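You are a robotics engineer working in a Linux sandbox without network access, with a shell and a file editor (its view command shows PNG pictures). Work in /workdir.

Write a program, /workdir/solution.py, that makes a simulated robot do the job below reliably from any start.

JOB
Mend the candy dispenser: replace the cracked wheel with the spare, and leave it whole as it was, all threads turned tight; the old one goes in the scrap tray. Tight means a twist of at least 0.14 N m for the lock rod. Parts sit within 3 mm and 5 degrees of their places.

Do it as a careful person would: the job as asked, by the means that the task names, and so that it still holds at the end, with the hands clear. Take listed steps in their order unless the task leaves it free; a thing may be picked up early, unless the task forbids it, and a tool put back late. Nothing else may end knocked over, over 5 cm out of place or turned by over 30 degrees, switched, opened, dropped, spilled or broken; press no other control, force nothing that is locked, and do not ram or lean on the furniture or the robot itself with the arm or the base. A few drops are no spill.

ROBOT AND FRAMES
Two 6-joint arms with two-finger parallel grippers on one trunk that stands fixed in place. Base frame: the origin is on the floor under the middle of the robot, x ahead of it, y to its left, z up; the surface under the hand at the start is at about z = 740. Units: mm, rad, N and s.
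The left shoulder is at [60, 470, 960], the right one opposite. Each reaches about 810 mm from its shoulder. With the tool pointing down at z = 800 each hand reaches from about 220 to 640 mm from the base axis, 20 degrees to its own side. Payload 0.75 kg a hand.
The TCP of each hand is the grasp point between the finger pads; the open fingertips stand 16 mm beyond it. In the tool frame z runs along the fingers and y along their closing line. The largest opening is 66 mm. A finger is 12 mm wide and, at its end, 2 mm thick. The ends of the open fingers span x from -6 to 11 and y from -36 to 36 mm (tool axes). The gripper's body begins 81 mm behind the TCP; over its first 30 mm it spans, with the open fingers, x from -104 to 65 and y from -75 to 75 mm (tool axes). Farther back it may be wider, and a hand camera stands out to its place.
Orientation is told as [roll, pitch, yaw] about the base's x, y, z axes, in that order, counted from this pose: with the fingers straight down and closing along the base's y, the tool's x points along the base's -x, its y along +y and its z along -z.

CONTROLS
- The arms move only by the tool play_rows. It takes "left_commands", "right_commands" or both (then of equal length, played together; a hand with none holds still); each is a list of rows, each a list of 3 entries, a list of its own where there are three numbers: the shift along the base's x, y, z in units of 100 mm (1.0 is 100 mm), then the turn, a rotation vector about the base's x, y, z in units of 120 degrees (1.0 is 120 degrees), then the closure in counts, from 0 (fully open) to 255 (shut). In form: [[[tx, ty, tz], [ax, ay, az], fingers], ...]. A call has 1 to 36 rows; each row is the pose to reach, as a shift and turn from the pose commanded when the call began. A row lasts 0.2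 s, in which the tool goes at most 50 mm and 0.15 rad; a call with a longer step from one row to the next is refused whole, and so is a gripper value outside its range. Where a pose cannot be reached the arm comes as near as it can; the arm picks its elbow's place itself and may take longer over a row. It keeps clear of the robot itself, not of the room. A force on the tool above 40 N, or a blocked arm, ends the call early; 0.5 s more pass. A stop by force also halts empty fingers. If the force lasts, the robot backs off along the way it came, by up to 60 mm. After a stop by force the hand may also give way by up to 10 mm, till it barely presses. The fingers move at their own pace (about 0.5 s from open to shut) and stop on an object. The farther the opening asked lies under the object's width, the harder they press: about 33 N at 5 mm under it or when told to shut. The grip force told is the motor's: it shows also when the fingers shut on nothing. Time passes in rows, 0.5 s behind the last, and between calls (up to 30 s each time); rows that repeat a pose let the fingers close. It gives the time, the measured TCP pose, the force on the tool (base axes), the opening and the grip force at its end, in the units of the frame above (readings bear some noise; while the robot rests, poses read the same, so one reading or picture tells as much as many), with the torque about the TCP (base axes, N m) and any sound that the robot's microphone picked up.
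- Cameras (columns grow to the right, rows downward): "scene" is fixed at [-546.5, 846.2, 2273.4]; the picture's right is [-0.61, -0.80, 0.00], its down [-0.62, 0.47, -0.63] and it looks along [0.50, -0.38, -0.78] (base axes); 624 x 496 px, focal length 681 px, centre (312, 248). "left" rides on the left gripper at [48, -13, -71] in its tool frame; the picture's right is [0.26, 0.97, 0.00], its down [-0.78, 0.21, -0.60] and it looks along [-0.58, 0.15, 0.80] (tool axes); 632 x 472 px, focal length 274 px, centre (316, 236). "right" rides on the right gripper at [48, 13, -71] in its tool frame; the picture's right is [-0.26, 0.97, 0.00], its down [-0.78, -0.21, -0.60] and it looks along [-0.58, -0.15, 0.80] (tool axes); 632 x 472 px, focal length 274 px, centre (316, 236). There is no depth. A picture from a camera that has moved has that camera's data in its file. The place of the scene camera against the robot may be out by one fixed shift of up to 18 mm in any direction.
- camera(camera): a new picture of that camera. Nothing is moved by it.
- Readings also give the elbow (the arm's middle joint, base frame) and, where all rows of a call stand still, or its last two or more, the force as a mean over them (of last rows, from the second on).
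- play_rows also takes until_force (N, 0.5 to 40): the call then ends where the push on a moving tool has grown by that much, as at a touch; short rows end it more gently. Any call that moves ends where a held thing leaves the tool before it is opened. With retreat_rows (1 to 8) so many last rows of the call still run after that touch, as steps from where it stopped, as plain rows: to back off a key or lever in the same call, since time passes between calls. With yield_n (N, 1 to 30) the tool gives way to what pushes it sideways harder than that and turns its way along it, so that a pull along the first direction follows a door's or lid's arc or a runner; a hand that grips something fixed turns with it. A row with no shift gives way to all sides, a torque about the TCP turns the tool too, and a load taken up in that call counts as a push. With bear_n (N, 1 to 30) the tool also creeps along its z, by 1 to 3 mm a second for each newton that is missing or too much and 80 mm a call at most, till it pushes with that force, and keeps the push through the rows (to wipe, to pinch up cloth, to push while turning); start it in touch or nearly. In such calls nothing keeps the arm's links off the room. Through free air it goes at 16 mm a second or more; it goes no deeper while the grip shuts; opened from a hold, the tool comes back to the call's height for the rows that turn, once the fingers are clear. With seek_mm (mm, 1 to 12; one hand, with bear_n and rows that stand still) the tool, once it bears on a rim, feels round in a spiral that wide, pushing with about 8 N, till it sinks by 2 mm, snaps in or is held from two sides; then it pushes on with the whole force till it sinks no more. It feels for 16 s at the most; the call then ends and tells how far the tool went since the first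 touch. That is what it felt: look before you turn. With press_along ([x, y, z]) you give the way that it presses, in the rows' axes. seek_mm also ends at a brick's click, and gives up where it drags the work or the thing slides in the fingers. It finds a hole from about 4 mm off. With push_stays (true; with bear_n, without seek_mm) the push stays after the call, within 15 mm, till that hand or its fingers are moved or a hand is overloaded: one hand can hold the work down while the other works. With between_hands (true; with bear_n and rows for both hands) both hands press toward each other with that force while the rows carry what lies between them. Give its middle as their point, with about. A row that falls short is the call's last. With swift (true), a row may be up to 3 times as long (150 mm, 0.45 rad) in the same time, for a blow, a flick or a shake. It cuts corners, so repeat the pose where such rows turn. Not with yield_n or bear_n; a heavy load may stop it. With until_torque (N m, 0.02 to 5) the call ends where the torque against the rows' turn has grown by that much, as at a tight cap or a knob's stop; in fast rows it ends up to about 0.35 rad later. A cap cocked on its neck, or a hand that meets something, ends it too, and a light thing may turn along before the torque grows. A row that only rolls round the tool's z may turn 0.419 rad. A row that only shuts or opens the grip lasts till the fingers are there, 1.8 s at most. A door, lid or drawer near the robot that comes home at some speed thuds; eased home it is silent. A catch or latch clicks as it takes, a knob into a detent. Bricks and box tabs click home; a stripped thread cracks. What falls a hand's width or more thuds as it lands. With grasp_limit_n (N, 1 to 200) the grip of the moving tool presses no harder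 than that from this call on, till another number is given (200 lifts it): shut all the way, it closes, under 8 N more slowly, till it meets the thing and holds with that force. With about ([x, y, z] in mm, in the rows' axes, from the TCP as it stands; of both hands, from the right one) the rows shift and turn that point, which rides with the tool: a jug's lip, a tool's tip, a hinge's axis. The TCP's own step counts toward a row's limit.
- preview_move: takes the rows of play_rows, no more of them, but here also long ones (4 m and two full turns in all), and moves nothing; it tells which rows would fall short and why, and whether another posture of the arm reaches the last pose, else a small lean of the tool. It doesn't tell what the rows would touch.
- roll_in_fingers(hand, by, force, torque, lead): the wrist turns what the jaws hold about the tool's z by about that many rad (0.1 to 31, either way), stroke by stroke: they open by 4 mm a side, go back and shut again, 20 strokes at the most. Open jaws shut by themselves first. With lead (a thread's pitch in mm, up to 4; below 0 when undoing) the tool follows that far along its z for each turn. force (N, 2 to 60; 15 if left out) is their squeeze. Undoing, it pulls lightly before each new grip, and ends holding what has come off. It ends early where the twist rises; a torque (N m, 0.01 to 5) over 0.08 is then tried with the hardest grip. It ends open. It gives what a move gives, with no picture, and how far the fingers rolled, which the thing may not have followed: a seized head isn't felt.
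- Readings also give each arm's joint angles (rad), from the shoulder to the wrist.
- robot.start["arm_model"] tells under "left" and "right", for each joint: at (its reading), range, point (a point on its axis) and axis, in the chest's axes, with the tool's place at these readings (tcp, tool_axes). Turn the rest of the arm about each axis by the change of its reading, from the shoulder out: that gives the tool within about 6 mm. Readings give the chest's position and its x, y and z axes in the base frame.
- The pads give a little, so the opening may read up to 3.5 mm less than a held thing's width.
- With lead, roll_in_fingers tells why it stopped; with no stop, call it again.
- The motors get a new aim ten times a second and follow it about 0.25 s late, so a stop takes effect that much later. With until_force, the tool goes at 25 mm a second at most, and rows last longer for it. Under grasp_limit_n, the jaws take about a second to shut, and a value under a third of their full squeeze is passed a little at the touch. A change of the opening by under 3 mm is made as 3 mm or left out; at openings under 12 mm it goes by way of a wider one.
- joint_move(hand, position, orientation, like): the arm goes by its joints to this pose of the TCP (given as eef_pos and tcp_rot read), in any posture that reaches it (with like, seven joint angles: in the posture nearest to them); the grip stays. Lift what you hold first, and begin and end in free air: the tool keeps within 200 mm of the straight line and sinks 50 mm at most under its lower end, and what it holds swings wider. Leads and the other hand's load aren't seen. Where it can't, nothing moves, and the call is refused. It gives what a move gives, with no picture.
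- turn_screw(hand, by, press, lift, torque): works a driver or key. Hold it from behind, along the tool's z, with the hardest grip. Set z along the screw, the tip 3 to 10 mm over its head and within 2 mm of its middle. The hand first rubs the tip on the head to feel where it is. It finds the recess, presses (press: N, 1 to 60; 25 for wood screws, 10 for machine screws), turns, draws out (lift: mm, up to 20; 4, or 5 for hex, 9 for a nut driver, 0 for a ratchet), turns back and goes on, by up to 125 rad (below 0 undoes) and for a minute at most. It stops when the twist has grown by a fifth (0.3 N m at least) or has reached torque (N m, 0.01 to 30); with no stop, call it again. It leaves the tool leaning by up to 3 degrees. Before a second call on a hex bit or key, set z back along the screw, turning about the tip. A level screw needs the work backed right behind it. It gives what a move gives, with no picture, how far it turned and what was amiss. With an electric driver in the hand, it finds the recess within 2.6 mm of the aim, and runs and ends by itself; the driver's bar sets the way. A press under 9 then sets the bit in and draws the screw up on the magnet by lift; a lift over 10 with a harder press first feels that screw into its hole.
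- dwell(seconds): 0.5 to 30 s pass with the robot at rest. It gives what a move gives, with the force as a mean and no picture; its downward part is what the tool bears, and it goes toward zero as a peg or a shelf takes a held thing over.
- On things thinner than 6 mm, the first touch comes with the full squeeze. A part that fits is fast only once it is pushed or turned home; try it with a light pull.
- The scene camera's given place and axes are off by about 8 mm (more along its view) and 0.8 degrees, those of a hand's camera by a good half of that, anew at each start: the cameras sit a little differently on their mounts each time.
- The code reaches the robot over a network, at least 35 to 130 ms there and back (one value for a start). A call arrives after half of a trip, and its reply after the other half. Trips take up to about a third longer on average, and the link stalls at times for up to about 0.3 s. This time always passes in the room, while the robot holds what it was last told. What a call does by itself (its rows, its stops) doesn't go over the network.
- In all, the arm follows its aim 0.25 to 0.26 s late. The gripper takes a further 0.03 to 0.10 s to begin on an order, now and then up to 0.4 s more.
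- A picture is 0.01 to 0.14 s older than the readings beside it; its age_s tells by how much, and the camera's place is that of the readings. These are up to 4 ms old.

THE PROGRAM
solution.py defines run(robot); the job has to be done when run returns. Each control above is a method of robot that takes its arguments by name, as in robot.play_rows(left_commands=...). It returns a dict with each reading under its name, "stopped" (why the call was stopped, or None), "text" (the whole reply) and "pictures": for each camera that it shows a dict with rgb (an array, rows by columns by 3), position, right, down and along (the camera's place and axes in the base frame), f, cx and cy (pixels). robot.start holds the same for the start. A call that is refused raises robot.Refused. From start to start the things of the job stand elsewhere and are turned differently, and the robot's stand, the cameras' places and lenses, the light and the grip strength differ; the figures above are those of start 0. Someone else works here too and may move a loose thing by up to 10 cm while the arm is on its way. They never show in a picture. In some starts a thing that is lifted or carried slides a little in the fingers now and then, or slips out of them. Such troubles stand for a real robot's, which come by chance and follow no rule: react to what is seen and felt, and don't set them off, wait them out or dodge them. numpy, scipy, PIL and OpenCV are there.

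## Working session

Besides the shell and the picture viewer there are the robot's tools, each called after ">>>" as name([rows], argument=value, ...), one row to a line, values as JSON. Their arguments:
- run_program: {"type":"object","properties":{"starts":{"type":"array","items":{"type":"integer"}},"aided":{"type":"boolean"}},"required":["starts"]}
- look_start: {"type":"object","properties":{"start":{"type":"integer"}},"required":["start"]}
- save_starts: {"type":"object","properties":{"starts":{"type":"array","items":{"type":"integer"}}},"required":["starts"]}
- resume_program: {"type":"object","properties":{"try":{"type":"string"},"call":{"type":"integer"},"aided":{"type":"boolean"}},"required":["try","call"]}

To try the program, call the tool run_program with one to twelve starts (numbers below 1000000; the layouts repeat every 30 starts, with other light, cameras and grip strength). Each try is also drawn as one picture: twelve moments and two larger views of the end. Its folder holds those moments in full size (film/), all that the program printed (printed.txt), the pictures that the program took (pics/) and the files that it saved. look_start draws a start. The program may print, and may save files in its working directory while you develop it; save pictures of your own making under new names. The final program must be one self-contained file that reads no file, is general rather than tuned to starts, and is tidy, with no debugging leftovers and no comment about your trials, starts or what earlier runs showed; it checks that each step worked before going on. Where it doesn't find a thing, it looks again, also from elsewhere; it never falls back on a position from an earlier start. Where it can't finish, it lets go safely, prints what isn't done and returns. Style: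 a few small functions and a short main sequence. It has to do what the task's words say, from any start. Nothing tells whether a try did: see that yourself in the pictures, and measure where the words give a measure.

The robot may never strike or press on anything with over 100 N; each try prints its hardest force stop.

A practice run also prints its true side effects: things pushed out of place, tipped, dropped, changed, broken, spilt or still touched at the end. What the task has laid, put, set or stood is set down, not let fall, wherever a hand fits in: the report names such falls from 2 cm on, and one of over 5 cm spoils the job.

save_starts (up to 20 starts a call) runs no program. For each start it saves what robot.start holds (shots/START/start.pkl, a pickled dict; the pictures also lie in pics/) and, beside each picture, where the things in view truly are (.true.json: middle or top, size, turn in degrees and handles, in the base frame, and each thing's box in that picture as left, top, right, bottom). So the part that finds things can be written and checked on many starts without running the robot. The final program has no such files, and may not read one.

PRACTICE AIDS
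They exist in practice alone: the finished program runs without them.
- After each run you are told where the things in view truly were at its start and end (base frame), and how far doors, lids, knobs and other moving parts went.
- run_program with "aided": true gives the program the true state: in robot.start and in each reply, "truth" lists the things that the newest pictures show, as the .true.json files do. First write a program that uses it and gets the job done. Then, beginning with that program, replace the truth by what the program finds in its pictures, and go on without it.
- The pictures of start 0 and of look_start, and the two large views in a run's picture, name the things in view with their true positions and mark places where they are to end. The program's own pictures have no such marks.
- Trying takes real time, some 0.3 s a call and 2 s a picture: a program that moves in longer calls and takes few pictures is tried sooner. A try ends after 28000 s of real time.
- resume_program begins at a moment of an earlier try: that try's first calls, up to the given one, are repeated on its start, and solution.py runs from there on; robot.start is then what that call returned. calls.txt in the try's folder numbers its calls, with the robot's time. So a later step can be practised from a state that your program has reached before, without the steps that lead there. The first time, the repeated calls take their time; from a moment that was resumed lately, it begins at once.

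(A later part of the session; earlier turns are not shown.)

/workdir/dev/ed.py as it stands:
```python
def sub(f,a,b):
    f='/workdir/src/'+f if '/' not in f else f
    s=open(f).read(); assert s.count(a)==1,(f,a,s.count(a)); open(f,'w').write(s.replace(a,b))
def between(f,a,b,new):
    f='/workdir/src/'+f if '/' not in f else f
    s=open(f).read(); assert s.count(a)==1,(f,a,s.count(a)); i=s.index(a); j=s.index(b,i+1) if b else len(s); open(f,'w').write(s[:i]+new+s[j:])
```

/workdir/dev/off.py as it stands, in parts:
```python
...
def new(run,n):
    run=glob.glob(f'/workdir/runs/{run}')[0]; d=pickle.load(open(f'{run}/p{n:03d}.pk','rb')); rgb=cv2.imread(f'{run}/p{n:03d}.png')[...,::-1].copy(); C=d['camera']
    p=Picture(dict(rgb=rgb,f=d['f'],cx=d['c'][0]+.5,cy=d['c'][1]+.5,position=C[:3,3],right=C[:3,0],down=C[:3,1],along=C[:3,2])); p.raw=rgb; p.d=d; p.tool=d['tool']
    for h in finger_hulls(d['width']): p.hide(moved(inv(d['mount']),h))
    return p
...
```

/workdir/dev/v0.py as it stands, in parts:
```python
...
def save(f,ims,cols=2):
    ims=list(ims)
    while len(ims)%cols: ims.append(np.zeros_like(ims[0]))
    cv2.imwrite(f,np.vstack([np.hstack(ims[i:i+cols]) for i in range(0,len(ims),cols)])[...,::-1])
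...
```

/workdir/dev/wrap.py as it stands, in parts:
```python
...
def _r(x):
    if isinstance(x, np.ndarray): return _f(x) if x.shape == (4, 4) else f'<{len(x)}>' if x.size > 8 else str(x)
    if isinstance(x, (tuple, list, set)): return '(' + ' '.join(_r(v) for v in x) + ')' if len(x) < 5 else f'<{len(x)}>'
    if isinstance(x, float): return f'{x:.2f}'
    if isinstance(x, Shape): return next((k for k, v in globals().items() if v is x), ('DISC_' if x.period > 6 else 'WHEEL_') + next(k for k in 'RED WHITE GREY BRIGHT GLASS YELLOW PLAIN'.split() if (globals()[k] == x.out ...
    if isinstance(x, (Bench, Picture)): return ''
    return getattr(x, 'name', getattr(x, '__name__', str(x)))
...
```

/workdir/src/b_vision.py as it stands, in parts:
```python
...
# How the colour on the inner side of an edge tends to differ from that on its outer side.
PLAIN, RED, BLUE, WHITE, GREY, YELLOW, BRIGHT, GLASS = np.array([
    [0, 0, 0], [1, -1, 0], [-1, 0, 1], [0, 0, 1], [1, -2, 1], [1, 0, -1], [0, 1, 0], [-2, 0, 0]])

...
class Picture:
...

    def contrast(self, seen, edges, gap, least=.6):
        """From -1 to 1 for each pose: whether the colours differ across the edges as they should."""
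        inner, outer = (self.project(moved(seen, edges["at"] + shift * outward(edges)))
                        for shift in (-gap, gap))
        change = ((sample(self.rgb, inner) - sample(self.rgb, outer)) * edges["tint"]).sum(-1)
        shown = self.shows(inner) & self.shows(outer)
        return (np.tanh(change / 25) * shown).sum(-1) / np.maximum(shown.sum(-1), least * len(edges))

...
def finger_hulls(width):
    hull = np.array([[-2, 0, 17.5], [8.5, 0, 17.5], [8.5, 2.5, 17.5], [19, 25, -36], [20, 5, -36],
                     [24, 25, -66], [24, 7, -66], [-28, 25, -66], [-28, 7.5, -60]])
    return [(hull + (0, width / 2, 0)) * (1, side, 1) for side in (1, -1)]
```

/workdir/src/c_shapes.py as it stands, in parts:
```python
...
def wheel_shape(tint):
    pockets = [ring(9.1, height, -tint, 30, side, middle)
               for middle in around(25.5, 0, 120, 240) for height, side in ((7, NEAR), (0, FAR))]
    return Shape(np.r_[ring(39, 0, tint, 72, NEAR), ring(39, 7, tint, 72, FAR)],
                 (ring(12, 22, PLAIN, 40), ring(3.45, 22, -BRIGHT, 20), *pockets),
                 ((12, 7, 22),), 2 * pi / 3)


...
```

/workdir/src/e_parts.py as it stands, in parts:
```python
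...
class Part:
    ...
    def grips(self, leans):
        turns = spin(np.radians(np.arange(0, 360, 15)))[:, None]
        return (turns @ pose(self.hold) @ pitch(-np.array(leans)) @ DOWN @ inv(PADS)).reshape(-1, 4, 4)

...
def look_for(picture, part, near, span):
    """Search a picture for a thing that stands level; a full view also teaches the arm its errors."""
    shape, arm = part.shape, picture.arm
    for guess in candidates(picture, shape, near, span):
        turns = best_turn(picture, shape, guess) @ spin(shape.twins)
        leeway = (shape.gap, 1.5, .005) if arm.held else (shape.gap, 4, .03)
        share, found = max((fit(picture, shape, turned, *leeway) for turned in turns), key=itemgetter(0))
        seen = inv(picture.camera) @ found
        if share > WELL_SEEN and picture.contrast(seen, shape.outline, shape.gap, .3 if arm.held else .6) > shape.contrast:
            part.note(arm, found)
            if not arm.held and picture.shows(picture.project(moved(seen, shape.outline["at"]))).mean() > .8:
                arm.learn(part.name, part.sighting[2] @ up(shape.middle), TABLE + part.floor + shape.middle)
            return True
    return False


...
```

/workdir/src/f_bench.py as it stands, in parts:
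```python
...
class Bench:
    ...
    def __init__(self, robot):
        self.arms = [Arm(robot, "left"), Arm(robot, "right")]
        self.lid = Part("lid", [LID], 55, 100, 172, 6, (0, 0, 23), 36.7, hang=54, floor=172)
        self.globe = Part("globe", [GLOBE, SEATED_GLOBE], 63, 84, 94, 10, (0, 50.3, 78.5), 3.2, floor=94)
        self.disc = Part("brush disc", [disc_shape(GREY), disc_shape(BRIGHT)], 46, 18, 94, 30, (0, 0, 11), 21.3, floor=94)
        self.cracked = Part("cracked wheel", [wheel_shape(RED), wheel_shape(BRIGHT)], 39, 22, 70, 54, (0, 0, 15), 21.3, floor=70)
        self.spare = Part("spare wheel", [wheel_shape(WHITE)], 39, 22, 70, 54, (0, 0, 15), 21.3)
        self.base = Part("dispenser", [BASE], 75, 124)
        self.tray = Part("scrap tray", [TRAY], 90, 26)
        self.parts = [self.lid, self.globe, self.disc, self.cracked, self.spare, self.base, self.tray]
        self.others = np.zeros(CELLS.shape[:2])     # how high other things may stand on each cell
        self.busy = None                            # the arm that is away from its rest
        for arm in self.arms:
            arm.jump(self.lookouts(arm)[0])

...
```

View /workdir/m.png

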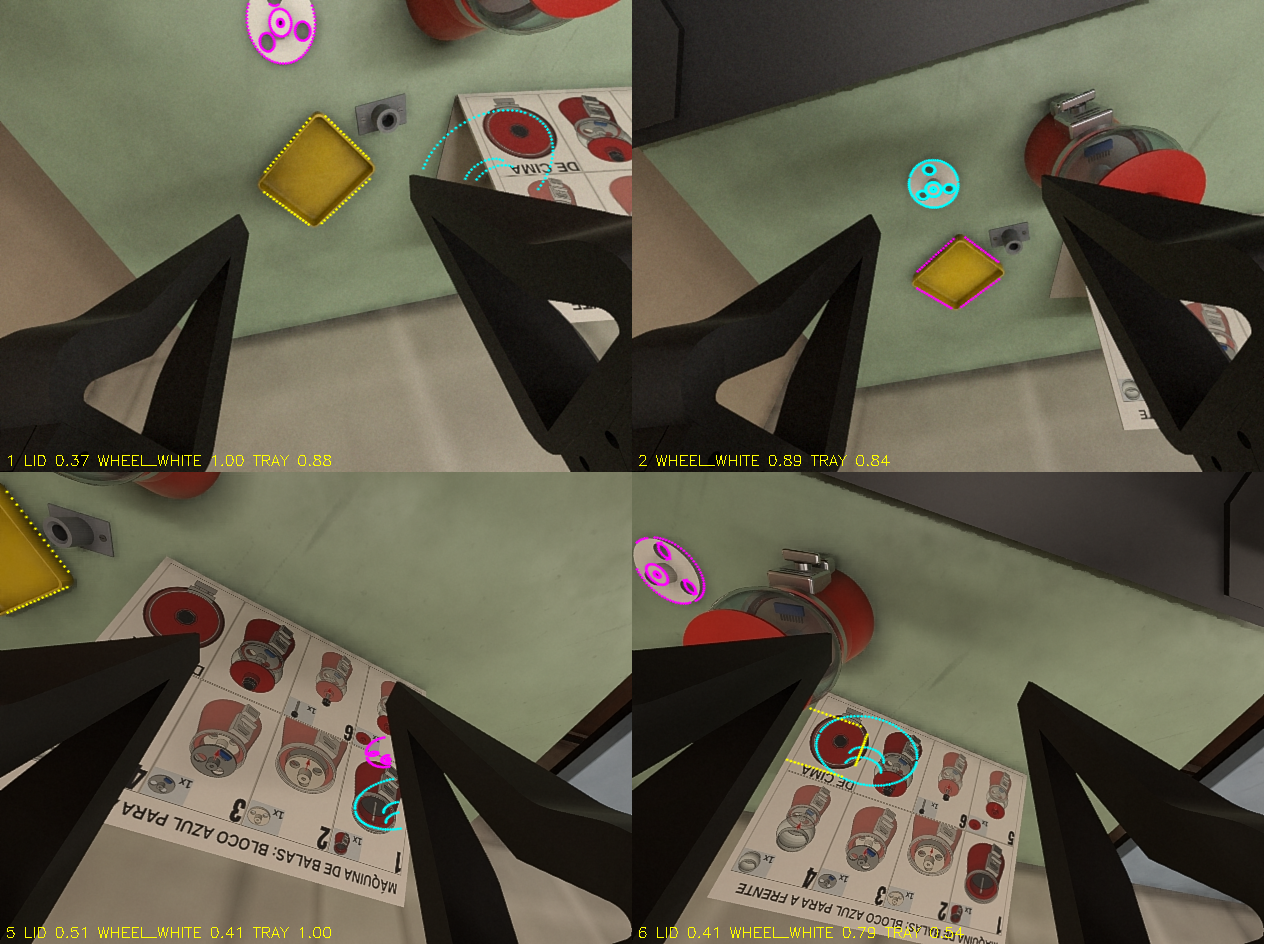

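```bash
cd /workdir/dev && cat > creep.py <<'E'
import re,glob,sys,numpy as np
R=[];M=[]
for f in sorted(sum([glob.glob(f'/workdir/runs/{a}*/log.txt') for a in sys.argv[1:]],[])):
    last=None;prev=None;arm='left'
    for l in open(f):
        w=l.split()
        if len(w)<4: continue
        if w[2]=='PIC': arm=w[4]
        if w[2]=='locate': arm=w[3]
        if w[2] in('go','jaws'):
            v=[np.array(x.split(),float) for x in re.findall(r'\[([^\]]*)\]',l)]; p=v[0]
            d=p[:2]-(60,470 if arm=='left' else -470); r=np.linalg.norm(d); d/=r
            if w[2]=='jaws' and last and last[0]=='go' and prev is not None: R.append((r,np.sign(last[1][2]-prev[2]),(p-last[1])[2],(p-last[1])[:2]@d))
            if w[2]=='go' and last and r<640: M.append((r,np.sign(p[2]-last[1][2]),v[2][2],v[2][:2]@d))
            prev=last[1] if last else None; last=(w[2],p)
        elif w[2]=='twist': last=None
for name,R in (('relax',R),('miss',M)):
  R=np.array(R)
  for s in(-1,1):
    for a,b in((0,300),(300,400),(400,470),(470,530),(530,580),(580,640)):
        k=(R[:,1]==s)&(R[:,0]>a)&(R[:,0]<=b)
        if k.any(): print(name,s,a,b,k.sum(),'dz',np.percentile(R[k,2],[5,25,50,75,95]).round(1),'dr',np.percentile(R[k,3],[5,50,95]).round(1))
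E
python3 creep.py 030 032
```

```text
relax -1 0 300 12 dz [-1.4 -0.   0.   0.   0.1] dr [-1.  -0.   0.4]
relax -1 300 400 59 dz [-1.9 -0.5 -0.2  0.   0.2] dr [-1.  -0.2  0.5]
relax -1 400 470 66 dz [-1.1 -0.4 -0.2  0.   0.2] dr [-0.6  0.1  1. ]
relax -1 470 530 64 dz [-1.3 -0.4 -0.1  0.1  0.8] dr [-1.1 -0.1  0.6]
relax -1 530 580 37 dz [-1.4 -0.7 -0.2  0.1  0.7] dr [-0.5  0.   1. ]
relax -1 580 640 17 dz [-3.3 -1.1  0.4  3.2  4.7] dr [-1.3  0.1  1.7]
relax 1 0 300 6 dz [-0.1 -0.1  0.   0.   0.2] dr [-0.4 -0.1  0. ]
relax 1 300 400 31 dz [-0.3 -0.1  0.   0.1  0.2] dr [-0.6 -0.1  0.5]
relax 1 400 470 13 dz [-0.2  0.   0.   0.1  0.3] dr [-0.4  0.2  1. ]
relax 1 470 530 35 dz [-1.9 -0.5  0.   0.1  2.7] dr [-1.1 -0.   0.6]
relax 1 530 580 1 dz [2.8 2.8 2.8 2.8 2.8] dr [1. 1. 1.]
miss -1 0 300 86 dz [-1.5 -0.7 -0.2  0.2  0.9] dr [-1.1  0.6  2.6]
miss -1 300 400 133 dz [-1.  -0.4  0.   0.9  1.8] dr [-1.1  0.   1.2]
miss -1 400 470 150 dz [-1.9 -0.7  0.   0.8  2.5] dr [-1.1  0.1  1.3]
miss -1 470 530 129 dz [-1.6 -0.8  0.2  1.1  2.6] dr [-1.2  0.   1.1]
miss -1 530 580 56 dz [-2.2 -0.8  0.2  1.5  2.5] dr [-1.2 -0.1  1.4]
miss -1 580 640 25 dz [-0.9  0.1  0.6  1.7  3.9] dr [-26.7  -0.5   2.1]
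miss 1 0 300 79 dz [-0.9 -0.3  0.2  0.6  1.2] dr [-1.   0.2  1.6]
miss 1 300 400 153 dz [-1.9 -0.4  0.2  0.8  1.9] dr [-1.9 -0.2  1.3]
miss 1 400 470 123 dz [-2.2 -0.6  0.1  0.8  1.9] dr [-1.3 -0.1  1.1]
miss 1 470 530 100 dz [-2.3 -1.  -0.1  0.6  2.1] dr [-1.2 -0.1  1.5]
miss 1 530 580 32 dz [-2.1 -1.  -0.   1.1  2.3] dr [-11.4  -0.1   1.2]
miss 1 580 640 7 dz [-0.5 -0.1  0.8  1.4  1.8] dr [-9.7  0.3  1. ]
```

```bash
cd /workdir/dev && python3 - <<'E'
from ed import *
sub('b_vision.py','''PLAIN, RED, BLUE, WHITE, GREY, YELLOW, BRIGHT, GLASS = np.array([
    [0, 0, 0], [1, -1, 0], [-1, 0, 1], [0, 0, 1], [1, -2, 1], [1, 0, -1], [0, 1, 0], [-2, 0, 0]])''',
'''PLAIN, BRIGHT, WHITE, GREY, GLASS = np.array([[0, 0, 0], [0, 1, 0], [0, 0, 1], [1, -2, 1], [-2, 0, 0]])
RED, BROWN, YELLOW, BLUE = np.array([[1, -1, 0], [.7, -1.4, 0], [1, 0, -1], [-1, 0, 1]])''')
sub('b_vision.py','def contrast(self, seen, edges, gap, least=.6):','def contrast(self, seen, edges, gap):')
sub('b_vision.py','least * len(edges))','.6 * len(edges))')
sub('e_parts.py',', .3 if arm.held else .6)',')')
sub('b_vision.py','[24, 25, -66], [24, 7, -66], [-28, 25, -66], [-28, 7.5, -60]])','[21, 25, -44], [24, 25, -66], [24, 7, -66], [-28, 25, -66], [-28, 7.5, -60]])')
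sub('e_parts.py','np.arange(0, 360, 15)))[:, None]','np.arange(0, 360, 22.5)))[:, None]     # a hub has sixteen flats')
sub('f_bench.py','wheel_shape(RED)','wheel_shape(BROWN)')
E
sed -i "s/'RED WHITE GREY/'RED BROWN WHITE GREY/" wrap.py
cat > t.py <<'E'
from off import *
ims=[]
for run,m in (('032_start0',15),('032_start8',32),('032_start16',24),('032_start1',61)):
    p=new(run,m); im=p.raw.copy(); e=cv2.Canny(np.uint8(p.clear*255),50,100)>0; im[e]=(255,0,255); ims.append(im)
save('/workdir/m.png',ims,2)
E
python3 t.py
```

```text
(no output)
```

View /workdir/m.png

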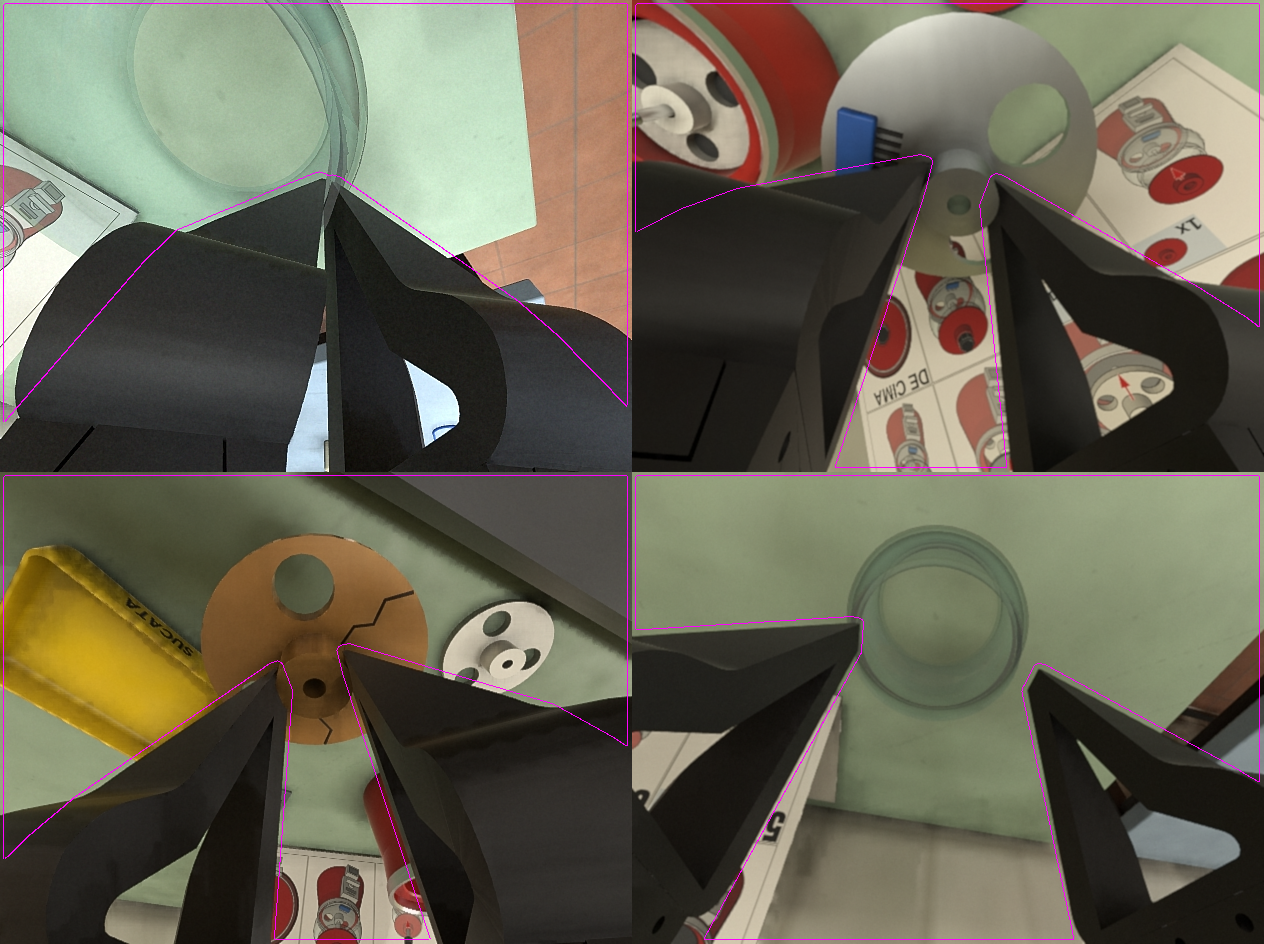

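```bash
cd /workdir; wc -l src/*; cat src/a_*.py src/b_*.py src/c_*.py
```

```text
   77 src/a_head.py
  219 src/b_vision.py
   36 src/c_shapes.py
  194 src/d_arm.py
   87 src/e_parts.py
  151 src/f_bench.py
  313 src/g_steps.py
 1077 total
"""Mend the candy dispenser: swap its cracked wheel for the spare and close it up again.

The left hand undoes the lock rod and sets the lid (with the rod standing in it), the globe and
the brush disc aside. The cracked wheel goes to the scrap tray, the spare onto the post, the
other parts go back as they were, and the rod is turned tight. Parts are found by fitting their
edges to the pictures of the hand cameras. Lengths are in mm, angles in rad, poses are 4x4.
"""
from dataclasses import dataclass
from math import pi, radians
from operator import itemgetter

import cv2
import numpy as np
from numpy.linalg import inv, norm
from scipy import ndimage
from scipy.optimize import least_squares
from scipy.spatial.transform import Rotation

TABLE = 740.0


class Trouble(Exception):
    """A step did not work out."""


# ---------------------------------------------------------------- geometry

def pose(position=(0, 0, 0), turn=(0, 0, 0)):
    """A pose, or a stack of poses, from positions and rotation vectors."""
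    position, turn = np.broadcast_arrays(position, turn)
    result = np.tile(np.eye(4), (turn.size // 3, 1, 1))
    result[:, :3, :3] = Rotation.from_rotvec(turn.reshape(-1, 3).astype(float)).as_matrix()
    result[:, :3, 3] = position.reshape(-1, 3)
    return result.reshape(turn.shape[:-1] + (4, 4))


def up(height):
    return pose(np.multiply.outer(height, (0, 0, 1)))


def spin(angle):
    return pose(turn=np.multiply.outer(angle, (0, 0, 1)))


def pitch(angle):
    return pose(turn=np.multiply.outer(angle, (0, 1, 0)))


def turn_of(frame):
    return Rotation.from_matrix(frame[:3, :3]).as_rotvec()


def yaw_of(frame):
    return np.arctan2(frame[1, 0], frame[0, 0])


def tilt_of(frame):
    return np.arccos(np.clip(frame[2, 2], -1, 1))


def level(frame):
    return pose(frame[:3, 3]) @ spin(yaw_of(frame))


def apart(first, second):
    """The level distance between two poses."""
    return norm(first[..., :2, 3] - second[..., :2, 3], axis=-1)


def moved(frame, points):
    """Rows of points, taken through a pose or a stack of poses."""
    return np.asarray(points) @ np.swapaxes(frame[..., :3, :3], -1, -2) + frame[..., None, :3, 3]


DOWN = pitch(pi)


# ---------------------------------------------------------------- seeing

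EDGE = np.dtype([("at", float, 3), ("along", float, 3), ("tint", float, 3),
                 ("side", float), ("rounding", float)])
NEAR, FAR = 1, -1

# How the colour on the inner side of an edge tends to differ from that on its outer side.
PLAIN, BRIGHT, WHITE, GREY, GLASS = np.array([[0, 0, 0], [0, 1, 0], [0, 0, 1], [1, -2, 1], [-2, 0, 0]])
RED, BROWN, YELLOW, BLUE = np.array([[1, -1, 0], [.7, -1.4, 0], [1, 0, -1], [-1, 0, 1]])


def ring(radius, height, tint, count, side=0, middle=(0, 0), rounding=0):
    """Points on a level circle; with a side, only its near or far half shows as an edge."""
    angle = np.arange(count) * 2 * pi / count
    edges = np.zeros(count, EDGE)
    edges["at"] = radius * np.c_[np.cos(angle), np.sin(angle), 0 * angle] + (*middle, height)
    edges["along"] = np.c_[-np.sin(angle), np.cos(angle), 0 * angle]
    edges["tint"], edges["side"], edges["rounding"] = tint, side, rounding
    return edges


def line(start, end, tint, count, side=0):
    span = np.subtract(end, start)
    edges = np.zeros(count, EDGE)
    edges["at"] = start + np.outer(np.linspace(.12, .88, count), span)
    edges["along"], edges["tint"], edges["side"] = span / norm(span), tint, side
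    return edges


def polygon(corners, height, tint, count, side=0):
    corners = [(*corner, height) for corner in corners]
    return np.concatenate([line(start, end, tint, count, side)
                           for start, end in zip(corners, corners[1:] + corners[:1])])


def around(radius, *degrees):
    return [(radius * np.cos(angle), radius * np.sin(angle)) for angle in np.radians(degrees)]


def outward(edges):
    return np.cross(edges["along"], (0, 0, 1))


def sample(image, pixels):
    rows = np.clip(pixels, -9, 9999).reshape(-1, pixels.shape[-2], 2).astype(np.float32)
    values = np.concatenate([cv2.remap(image, rows[first:first + 30000], None, cv2.INTER_LINEAR)
                             for first in range(0, len(rows), 30000)])
    return values.reshape(pixels.shape[:-1] + image.shape[2:])


class Picture:
    """A picture, with a mask of where it is clear of the fingers and of what they hold."""

    def __init__(self, data, arm=None):
        self.rgb = cv2.GaussianBlur(np.float32(data["rgb"]), (0, 0), .8)
        self.focal, self.centre = data["f"], np.array([data["cx"], data["cy"]]) - .5
        axes = np.transpose([data["right"], data["down"], data["along"]])
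        self.given = pose(data["position"], turn_of(axes))
        self.clear = np.zeros(self.rgb.shape[:2], np.float32)
        self.clear[4:-4, 4:-4] = 1
        self.arm, self.joints = arm, arm.joints if arm else None

    @property
    def camera(self):
        return self.arm.true_pose(self.joints) @ self.arm.mount if self.arm else self.given

    def project(self, points):
        return points[..., :2] / np.maximum(points[..., 2:], 1) * self.focal + self.centre

    def shows(self, pixels):
        return sample(self.clear, pixels) > .5

    def hide(self, points):
        hull = cv2.convexHull(self.project(points).clip(-5000, 5000).astype(np.int32))
        cv2.fillConvexPoly(self.clear, hull, 0)
        cv2.polylines(self.clear, [hull], True, 0, 7)

    def contrast(self, seen, edges, gap):
        """From -1 to 1 for each pose: whether the colours differ across the edges as they should."""
        inner, outer = (self.project(moved(seen, edges["at"] + shift * outward(edges)))
                        for shift in (-gap, gap))
        change = ((sample(self.rgb, inner) - sample(self.rgb, outer)) * edges["tint"]).sum(-1)
        shown = self.shows(inner) & self.shows(outer)
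        return (np.tanh(change / 25) * shown).sum(-1) / np.maximum(shown.sum(-1), .6 * len(edges))

    def edges_near(self, pixels, normals, tint, reach):
        """How far along each normal the likeliest edge lies, and how much it counts."""
        steps = np.arange(-reach - .5, reach + .6, .5)
        probes = pixels[:, None] + steps[:, None] * normals[:, None]
        change = (sample(self.rgb, probes + .8 * normals[:, None])
                  - sample(self.rgb, probes - .8 * normals[:, None]))
        any_change = norm(change, axis=-1) * np.where(tint.any(1), .15, .6)[:, None]
        strength = np.maximum((change * tint[:, None]).sum(-1), any_change)
        before, here, after = strength[:, :-2], strength[:, 1:-1], strength[:, 2:]
        score = here * (here >= before) * (here > after) * np.exp(-.5 * (steps[1:-1] / reach) ** 2)
        best = np.arange(len(pixels)), score.argmax(1)
        fraction = (before - after)[best] / np.minimum((before - 2 * here + after)[best], -1e-6)
        return (steps[1:-1][best[1]] + .25 * np.clip(fraction, -1, 1),
                np.minimum(here[best] / 15, 1) * (score[best] > 3))


@dataclass
class Shape:
    """A thing's edges about the middle of its foot; the outline is what it is searched by."""
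    outline: np.ndarray
    details: tuple = ()
    solids: tuple = ()          # upright cylinders (radius, foot, top) that hide edges
    period: float = 0           # the turn after which it looks the same; 0 if it is round
    twins: tuple = (0,)         # the turns by which it is easily mistaken
    gap: float = 4              # how far in and out of the outline the search compares colours
    contrast: float = .55       # what it has to find there at the least

    @property
    def edges(self):
        return np.concatenate([self.outline, *self.details])

    @property
    def middle(self):
        return self.outline["at"][:, 2].mean()

    def nudge(self, change):
        """A shift and a turn about the outline's middle, as a pose."""
        return pose(change[..., :3] + (0, 0, self.middle), change[..., 3:]) @ up(-self.middle)

    def in_sight(self, eye):
        """The edges that show from a point; on a rounded wall, where the view grazes it."""
        edges = self.edges
        out, rounding = outward(edges), edges["rounding"][:, None]
        core = edges["at"] - rounding * out
        across, above = ((eye - core) * out).sum(1, keepdims=True), (eye - core)[:, 2:]
        graze = np.arctan2(above, across) - np.arccos(
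            np.minimum(rounding / np.hypot(across, above), 1))
        edges["at"] = core + rounding * (np.cos(graze) * out + np.sin(graze) * (0, 0, 1))
        keep = (edges["side"] * across[:, 0] >= 0) & (np.abs(graze * rounding)[:, 0] < 20)
        at, ray = edges["at"], eye - edges["at"]
        for radius, foot, top in self.solids:
            enter, leave = np.sort([(foot - at[:, 2]) / ray[:, 2], (top - at[:, 2]) / ray[:, 2]], 0)
            nearest = -(at * ray)[:, :2].sum(1) / ((ray * ray)[:, :2].sum(1) + 1e-9)
            passes = at + np.clip(nearest, np.maximum(enter, 0), leave)[:, None] * ray
            keep &= (leave < .003) | (norm(passes[:, :2], axis=1) > radius + 1)
        return edges[keep]


def fit_from(picture, shape, guess, spread, change, reaches):
    """Draw a shape onto the picture's edges; gives the share of them that it meets, and its pose."""
    start = inv(picture.camera) @ guess
    for reach in reaches:
        seen = start @ shape.nudge(change)
        edges = shape.in_sight(inv(seen)[:3, 3])
        edges = edges[picture.shows(picture.project(moved(seen, edges["at"])))]
        if len(edges) < .2 * len(shape.edges):
            return 0.0, guess
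        pixels = picture.project(moved(seen, edges["at"]))
        tangents = picture.project(moved(seen, edges["at"] + .05 * edges["along"])) - pixels
        normals = tangents[:, ::-1] * (1, -1) / (norm(tangents, axis=1)[:, None] + 1e-12)
        offsets, weights = picture.edges_near(pixels, normals, edges["tint"], reach)
        shifted = picture.project(moved(start @ shape.nudge(change + 1e-4 * np.eye(6)), edges["at"]))
        slopes = ((shifted - pixels) * normals).sum(-1) / 1e-4
        step = np.zeros(6)
        for _ in range(5):
            trusted = slopes * weights / ((reach / 2) ** 2 + 4 * (offsets - step @ slopes) ** 2)
            step = np.linalg.solve(trusted @ slopes.T + np.diag(spread ** -2),
                                   trusted @ offsets - change / spread ** 2)
        change += step
    share = np.mean((np.abs(offsets - step @ slopes) < 1) & (weights > 0))
    return share, guess @ shape.nudge(change)


def fit(picture, shape, guess, shift, lift, tilt, reaches=(10, 7, 5, 3, 2, 2)):
    """The best of several fits that start round a guess, which may be off by about so much."""
    spread = np.array([shift, shift, lift, tilt, tilt, .2 if shape.period else 1e-4])
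    best = 0.0, guess
    for change in np.r_[np.zeros((1, 6)), np.random.default_rng(0).normal(0, .6, (15, 6))] * spread:
        best = max(best, fit_from(picture, shape, guess, spread, change, reaches), key=itemgetter(0))
        if best[0] > .88:
            break
    return best


def candidates(picture, shape, near, span):
    """The likeliest poses of a shape within a span of a pose, at the same height."""
    steps = np.arange(-span, span + 1, 5)
    grid = pose(np.stack(np.meshgrid(steps, steps, 0), -1)[:, :, 0]) @ near
    seen, score = inv(picture.camera) @ grid, np.zeros(grid.shape[:2])
    in_view = picture.shows(picture.project(moved(seen, shape.outline["at"][::24]))).any(-1)
    if in_view.any():
        score[in_view] = picture.contrast(seen[in_view], shape.outline[::5], shape.gap)
    score = ndimage.gaussian_filter(score, shape.gap / 6)
    peaks = (score == ndimage.maximum_filter(score, 7)) & (score > .15)
    return grid[peaks][np.argsort(-score[peaks])[:3]]


def best_turn(picture, shape, guess):
    turned = guess @ spin(np.linspace(-.5, .5, 61) * shape.period)
    return turned[picture.contrast(inv(picture.camera) @ turned, shape.edges, shape.gap / 2).argmax()]


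def bare_table(picture, points):
    """Where a picture has the hue that most of these points on the table show."""
    rgb = cv2.blur(picture.rgb, (5, 5)) + 1
    hue = np.log(rgb[..., ::2] / rgb[..., 1:2])
    pixels = picture.project(moved(inv(picture.camera), points))
    usual = np.median(sample(hue, pixels)[picture.shows(pixels)], 0)
    return picture.clear * (rgb[..., 1] > 60) * (norm((hue - usual) / (.06, .08), axis=-1) < 1)


def finger_edges(width):
    corners = np.array([[[15.6, 16.9, -18.3], [8.2, 2.1, 17.3]], [[7.1, 0, 17.1], [-2.1, 0, 17.1]],
                        [[-.2, -.4, 20.6], [-22.6, 5.7, -42.6]]]) + (0, width / 2, 0)
    return np.concatenate([line(*(ends * (1, side, 1))[::side], -BRIGHT, count)
                           for side in (1, -1) for ends, count in zip(corners, (25, 10, 25))])


def finger_hulls(width):
    hull = np.array([[-2, 0, 17.5], [8.5, 0, 17.5], [8.5, 2.5, 17.5], [19, 25, -36], [20, 5, -36],
                     [21, 25, -44], [24, 25, -66], [24, 7, -66], [-28, 25, -66], [-28, 7.5, -60]])
    return [(hull + (0, width / 2, 0)) * (1, side, 1) for side in (1, -1)]


# ---------------------------------------------------------------- the parts' shapes

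def wheel_shape(tint):
    pockets = [ring(9.1, height, -tint, 30, side, middle)
               for middle in around(25.5, 0, 120, 240) for height, side in ((7, NEAR), (0, FAR))]
    return Shape(np.r_[ring(39, 0, tint, 72, NEAR), ring(39, 7, tint, 72, FAR)],
                 (ring(12, 22, PLAIN, 40), ring(3.45, 22, -BRIGHT, 20), *pockets),
                 ((12, 7, 22),), 2 * pi / 3)


def disc_shape(tint):
    block = [(-14.6, -39.7), (14.6, -39.7), (14.6, -29.9), (-14.6, -29.9)]
    holes = [ring(12.2, 3, -tint, 30, middle=middle) for middle in around(28, 34.4, 145.6)]
    return Shape(ring(46, 3, tint, 96),
                 (ring(12, 18, PLAIN, 40), polygon(block, 7.6, BLUE, 8, FAR),
                  polygon(block, 3, BLUE, 8, NEAR), *holes),
                 ((12, 3, 18),), 2 * pi, contrast=.4)


OCTAGON = around(16.7, *range(0, 360, 45))
OBLONG = [(-70, -60), (70, -60), (70, 60), (-70, 60)]

KNOB = Shape(np.r_[polygon(OCTAGON, 0, -RED, 6, NEAR), polygon(OCTAGON, 15, -RED, 6, FAR)],
             period=pi / 4)
LID = Shape(np.r_[ring(55, 6, RED, 96, NEAR), ring(55, 8.2, RED, 96, FAR)],
            (ring(19, 28, PLAIN, 40, NEAR), ring(19, 14, PLAIN, 40, NEAR)))
GLASS_RIM = np.r_[ring(63.2, 41.4, GLASS, 96, NEAR, rounding=52), ring(51.7, 84, GLASS, 96, FAR)]
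GLASS_INSIDE = ring(60.2, 41.4, GLASS, 96, NEAR, rounding=52), ring(47.8, 84, -GLASS, 96, NEAR)
GLOBE = Shape(np.r_[GLASS_RIM, ring(48.3, 0, -GLASS, 96)],
              (*GLASS_INSIDE, ring(51.3, 0, -GLASS, 48, FAR)), contrast=.15)
SEATED_GLOBE = Shape(GLASS_RIM, GLASS_INSIDE)
BASE = Shape(ring(52.7, 101.3, RED, 96), (ring(57.7, 103.4, PLAIN, 36), ring(41, 92, -RED, 72)))
TRAY = Shape(np.r_[polygon(OBLONG, 0, YELLOW, 16, NEAR), polygon(OBLONG, 26, YELLOW, 16, FAR)],
             period=pi, twins=(0, pi / 2), gap=22, contrast=.75)
```

```bash
cd /workdir; cat src/d_*.py src/e_*.py
```

```text
# ---------------------------------------------------------------- moving

OPEN = 66.0
LIKELY_ERROR = np.r_[np.radians([.01, .8, 1, 3, 3, 4]), 5]


class Arm:
    """One arm, steered by its joints so that their friction and reading errors can be made up for.

    The joints are swing, shoulder, elbow, forearm roll, wrist bend and twist about the tool's z.
    """

    def __init__(self, robot, name):
        self.robot, self.name = robot, name
        model = robot.start["arm_model"][name]
        knots = np.array([model["point"][joint] for joint in (1, 3, 5)] + [model["tcp"]])
        self.shoulder = knots[0] + robot.start["chest position"]
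        self.upper, self.fore, self.hand = norm(np.diff(knots, axis=0), axis=1)
        self.error = np.zeros(7)            # of the six joint readings, and of the height
        self.lessons = []                   # the latest sightings, from which these are reckoned
        self.trim = np.zeros((2, 6))        # what experience adds to the friction model
        self.read(robot.start)
        self.aim, self.closure, self.held = self.joints, 0, None
        self.mount = self.camera_mount(Picture(robot.start["pictures"][name]))

    def camera_mount(self, picture):
        """Where the camera really sits on the hand, from how it shows the fingers."""
        _, tool = fit_from(picture, Shape(finger_edges(self.width)), self.tool,
                           np.repeat([4, .005], 3), np.zeros(6), (35, 25, 16, 10, 6, 3, 2, 2))
        return inv(tool) @ picture.camera

    def forward(self, joints):
        swing, shoulder, elbow, roll, bend, twist = np.moveaxis(joints, -1, 0)
        return (pose(self.shoulder) @ spin(swing) @ pitch(shoulder) @ up(self.upper) @ pitch(elbow)
                @ up(self.fore) @ spin(roll) @ pitch(bend) @ spin(twist) @ up(self.hand))

    def inverse(self, tool):
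        x, y, z = np.moveaxis(tool[..., :3, 3] - self.hand * tool[..., :3, 2] - self.shoulder, -1, 0)
        swing = np.arctan2(y, x)
        elbow = np.arccos(np.clip((x * x + y * y + z * z - self.upper ** 2 - self.fore ** 2)
                                  / (2 * self.upper * self.fore), -1, 1))
        shoulder = np.arctan2(np.hypot(x, y), z) - np.arctan2(
            self.fore * np.sin(elbow), self.upper + self.fore * np.cos(elbow))
        wrist = pitch(-shoulder - elbow) @ spin(-swing) @ tool
        return np.stack([swing, shoulder, elbow, np.arctan2(wrist[..., 1, 2], wrist[..., 0, 2]),
                         np.arccos(np.clip(wrist[..., 2, 2], -1, 1)),
                         np.arctan2(wrist[..., 2, 1], -wrist[..., 2, 0])], -1)

    def true_pose(self, joints, error=None):
        error = self.error if error is None else error
        return up(error[6]) @ self.forward(joints + error[:6])

    def joints_for(self, tool):
        return self.inverse(up(-self.error[6]) @ tool) - self.error[:6]

    def reaches(self, tool):
        _, _, elbow, roll, bend, twist = np.moveaxis(self.joints_for(tool), -1, 0)
        return ((.3 < elbow) & (elbow < 2.6) & (np.abs(roll) < 1.6)
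                & (.25 < bend) & (bend < 2.15) & (np.abs(twist) < 2.85))

    def drawn_in(self, tool):
        """A pose, shifted level toward the shoulder as far as the arm falls short of it."""
        wrist = tool[..., :3, 3] - self.hand * tool[..., :3, 2] - self.shoulder - (0, 0, self.error[6])
        reach = np.sqrt((self.upper + self.fore - 6) ** 2 - wrist[..., 2:] ** 2)
        return pose(wrist * (1, 1, 0) * np.minimum(reach / norm(wrist[..., :2], axis=-1)[..., None] - 1, 0)) @ tool

    def facing(self, position):
        """A level pose at a position, with its x away from the shoulder."""
        x, y, _ = position - self.shoulder
        return pose(position) @ spin(np.arctan2(y, x))

    @property
    def tool(self):
        return self.true_pose(self.joints)

    def read(self, reply):
        turn = Rotation.from_euler("xyz", reply[self.name + "_tcp_rot"]).as_rotvec()
        self.joints = self.inverse(pose(reply[self.name + "_eef_pos"], turn) @ DOWN)
        self.width = reply[self.name + "_width"]
        self.torque = reply[self.name + "_wrist_torque"][2]

    def learn(self, name, from_tool, height):
        """Refine the reading errors: things seen stand level, at their heights, and mostly stay put."""
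        self.lessons = self.lessons[-11:] + [(name, self.joints, from_tool, height)]
        names, joints, from_tools, heights = map(np.array, zip(*sorted(self.lessons, key=itemgetter(0))))
        things = self.true_pose(joints) @ from_tools
        same = (names[1:] == names[:-1]) & (apart(things[1:], things[:-1]) < 45)
        noise = .5 + (norm(from_tools[:, :3, 3:], axis=1) / 220) ** 2

        def misfit(error):
            things = self.true_pose(joints, error) @ from_tools
            stance = np.c_[things[:, 2, :2] * 150, things[:, 2, 3] - heights] / noise
            drift = np.diff(things[:, :2, 3], axis=0) / (1 + noise[1:] + noise[:-1])
            return np.r_[error / LIKELY_ERROR, stance.ravel(), drift[same].ravel()]
        self.error = least_squares(misfit, self.error + 1e-3, loss="soft_l1", x_scale=LIKELY_ERROR, ftol=1e-4).x

    def slack(self, joints):
        """The aims between which friction holds each joint still at these angles."""
        far = norm(self.forward(joints)[:2, 3] - self.shoulder[:2]) - 400
        return joints + self.trim + 1e-3 * np.array([[-2.3, -38 - .09 * far, -13.5, -2.5, -4, -4.5],
                                                     [2.3, -2 - .025 * far, 2, 2.5, 4, 4.5]])

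    def send(self, aims, **options):
        """Play rows of joint aims; tell why they were stopped, if they were."""
        for first in range(0, len(aims), 36):
            start, targets = self.forward(self.aim), self.forward(np.array(aims[first:first + 36]))
            turns = np.array([turn_of(target @ inv(start)) for target in targets])
            turns *= norm(turns, axis=1).max() > .009
            rows = [[((target - start)[:3, 3] / 100).tolist(), (turn / radians(120)).tolist(),
                     self.closure] for target, turn in zip(targets, turns)]
            reply = self.robot.play_rows(**{self.name + "_commands": rows}, **options)
            self.read(reply)
            self.aim = self.inverse(pose(targets[-1, :3, 3], turn_of(pose(turn=turns[-1]) @ start)))
            if reply["stopped"]:
                self.aim = self.joints
                return reply["stopped"]
        return None

    def follow(self, path, touching=False):
        """Go along tool poses, leading each joint by its friction in the way it has to move."""
        aims, passed, way = [self.aim], self.joints, np.zeros(6)
        for joints in self.joints_for(self.drawn_in(np.array(path))):
            moving = np.abs(joints - passed) > np.array([.5, 1.5, 1, 1, 1.5, 1]) * 1e-3
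            way = np.where(moving, np.sign(joints - passed), way)
            aim = np.clip(aims[-1] + way * moving * pi, *self.slack(joints))
            if np.abs(aim - aims[-1] - joints + passed).max() > .012:
                aims += self.rows_between(aims[-1], aim - joints + passed)
            aims += self.rows_between(aims[-1], aim)
            passed = np.where(moving, joints, passed)
        free = (np.abs(joints - self.joints) > .005) & (not touching)
        stopped = self.send(aims[1:] + [aim, aim])
        if stopped:
            raise Trouble(stopped)
        self.trim += np.array([way < 0, way > 0]) * free * .5 * np.clip(joints - self.joints, -.006, .006)
        self.trim = np.clip(self.trim, -.012, .012)

    def rows_between(self, first, last):
        start, end = self.forward(first), self.forward(last)
        count = int(max(norm((end - start)[:3, 3]) / 46, norm(turn_of(end @ inv(start))) / .14)) + 1
        return list(np.linspace(first, last, count + 1)[1:])

    def move(self, goal, stride=15, touching=False):
        self.follow(straight(self.tool, goal, stride), touching)

    def swing(self, start, goal):
        """The way to a far pose that turns the joints evenly and changes height evenly."""
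        first, last = self.joints_for(self.drawn_in(np.array([start, goal])))
        change = np.abs(last - first)
        parts = easing(max(np.hypot(change[0] * 500, change[2] * 220) / 35, change[5] / .13))
        path = self.true_pose(first + np.outer(parts, last - first))
        path[:, 2, 3] = start[2, 3] + parts * (goal - start)[2, 3]
        return path

    def jump(self, goal):
        """Let the robot find its own way to a pose in free air; its aim is then known exactly."""
        self.aim = self.joints_for(goal)
        target = self.forward(self.aim)
        angles = Rotation.from_rotvec(turn_of(target @ DOWN)).as_euler("xyz")
        self.read(self.robot.joint_move(hand=self.name, position=target[:3, 3].tolist(),
                                        orientation=angles.tolist()))

    def jaws(self, width, relax=True):
        """Open to a width, or grip with 0; relaxed, the arm then pushes no way at all."""
        self.closure = round(255 * (1 - width / OPEN))
        self.send([self.slack(self.joints).mean(0) if relax else self.aim] * 4)

    def twist(self, angle, stride=.4, sink=0, **options):
        """Turn about the tool's z, clockwise from above if the angle is positive, and sink along it."""
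        parts = np.r_[np.linspace(0, 1, int(abs(angle) / stride) + 2)[1:], 1]
        return self.send(self.inverse(self.forward(self.aim) @ up(parts * sink) @ spin(parts * angle)), **options)

    def picture(self):
        picture = Picture(self.robot.camera(camera=self.name)["pictures"][self.name], self)
        for hull in finger_hulls(self.width):
            picture.hide(moved(inv(self.mount), hull))
        return picture


def easing(rows):
    """The parts of a way done after each row, slowing down at the end."""
    count = max(int(np.ceil(rows)), 1)
    return np.r_[1:count, count - .4, count - .12, count] / count




def straight(start, goal, stride):
    """The straight way between two poses, so many mm to a row."""
    shift, turn = (goal - start)[:3, 3], turn_of(goal @ inv(start))
    turn *= norm(turn) > .012
    return [pose(start[:3, 3] + part * shift, turn_of(pose(turn=part * turn) @ start))
            for part in easing(max(norm(shift) / stride, norm(turn) / .09))]


# ---------------------------------------------------------------- the things on the table

PADS = pose((3, 0, 11))         # the middle of the fingertips' pads in the tool frame
WELL_SEEN = .68                 # the share of its edges that a thing has to show


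@dataclass(eq=False)
class Part:
    name: str
    shapes: tuple               # how it looks on the table and, if otherwise, in the dispenser
    radius: float
    top: float                  # its height when it stands on the table
    seat: float = 0             # the height of its foot in the dispenser
    entry: float = 0            # how far above its seat it first meets the dispenser
    hold: tuple = (0, 0, 0)     # where the pads take it
    width: float = 0            # the opening that the fingers read there
    hang: float = 0             # how far the rod hangs under it when it is lifted
    floor: float = 0            # how high its foot stands now
    sighting: tuple = None      # the arm that saw it last, its joints, and the pose from its tool
    first_seen: tuple = None    # the same from before it was taken out

    @property
    def shape(self):
        return self.shapes[-self.seated]

    @property
    def pose(self):
        return pose_of(self.sighting)

    @property
    def upright(self):
        """Its pose if it stands level at the height where it belongs."""
        return self.over(self.pose @ up(self.shape.middle))

    def over(self, where):
        return pose((*where[:2, 3], TABLE + self.floor)) @ spin(yaw_of(self.pose) if self.sighting else 0)

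    @property
    def seated(self):
        return bool(self.floor == self.seat > 0)

    @property
    def hover(self):
        """From its grip, back to where the fingers are clear above it."""
        return up(self.hold[2] - self.top - 25)

    def grips(self, leans):
        turns = spin(np.radians(np.arange(0, 360, 22.5)))[:, None]     # a hub has sixteen flats
        return (turns @ pose(self.hold) @ pitch(-np.array(leans)) @ DOWN @ inv(PADS)).reshape(-1, 4, 4)

    def note(self, arm, where):
        self.sighting = arm, arm.joints, inv(arm.tool) @ where


def pose_of(sighting):
    arm, joints, from_tool = sighting
    return arm.true_pose(joints) @ from_tool


def look_for(picture, part, near, span):
    """Search a picture for a thing that stands level; a full view also teaches the arm its errors."""
    shape, arm = part.shape, picture.arm
    for guess in candidates(picture, shape, near, span):
        turns = best_turn(picture, shape, guess) @ spin(shape.twins)
        leeway = (shape.gap, 1.5, .005) if arm.held else (shape.gap, 4, .03)
        share, found = max((fit(picture, shape, turned, *leeway) for turned in turns), key=itemgetter(0))
        seen = inv(picture.camera) @ found
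        if share > WELL_SEEN and picture.contrast(seen, shape.outline, shape.gap) > shape.contrast:
            part.note(arm, found)
            if not arm.held and picture.shows(picture.project(moved(seen, shape.outline["at"]))).mean() > .8:
                arm.learn(part.name, part.sighting[2] @ up(shape.middle), TABLE + part.floor + shape.middle)
            return True
    return False


def look_at_held(arm):
    """Measure how a part sits in the fingers; gives the picture with that part masked."""
    picture, part = arm.picture(), arm.held
    if part:
        expected = arm.tool @ part.sighting[2]
        share, found = fit(picture, part.shape, expected, 3, 3, .05)
        part.note(arm, found if share > .6 else expected)
        if part.shape is not GLOBE:
            picture.hide(moved(inv(picture.camera) @ part.pose, part.shape.outline["at"]))
    return picture
```

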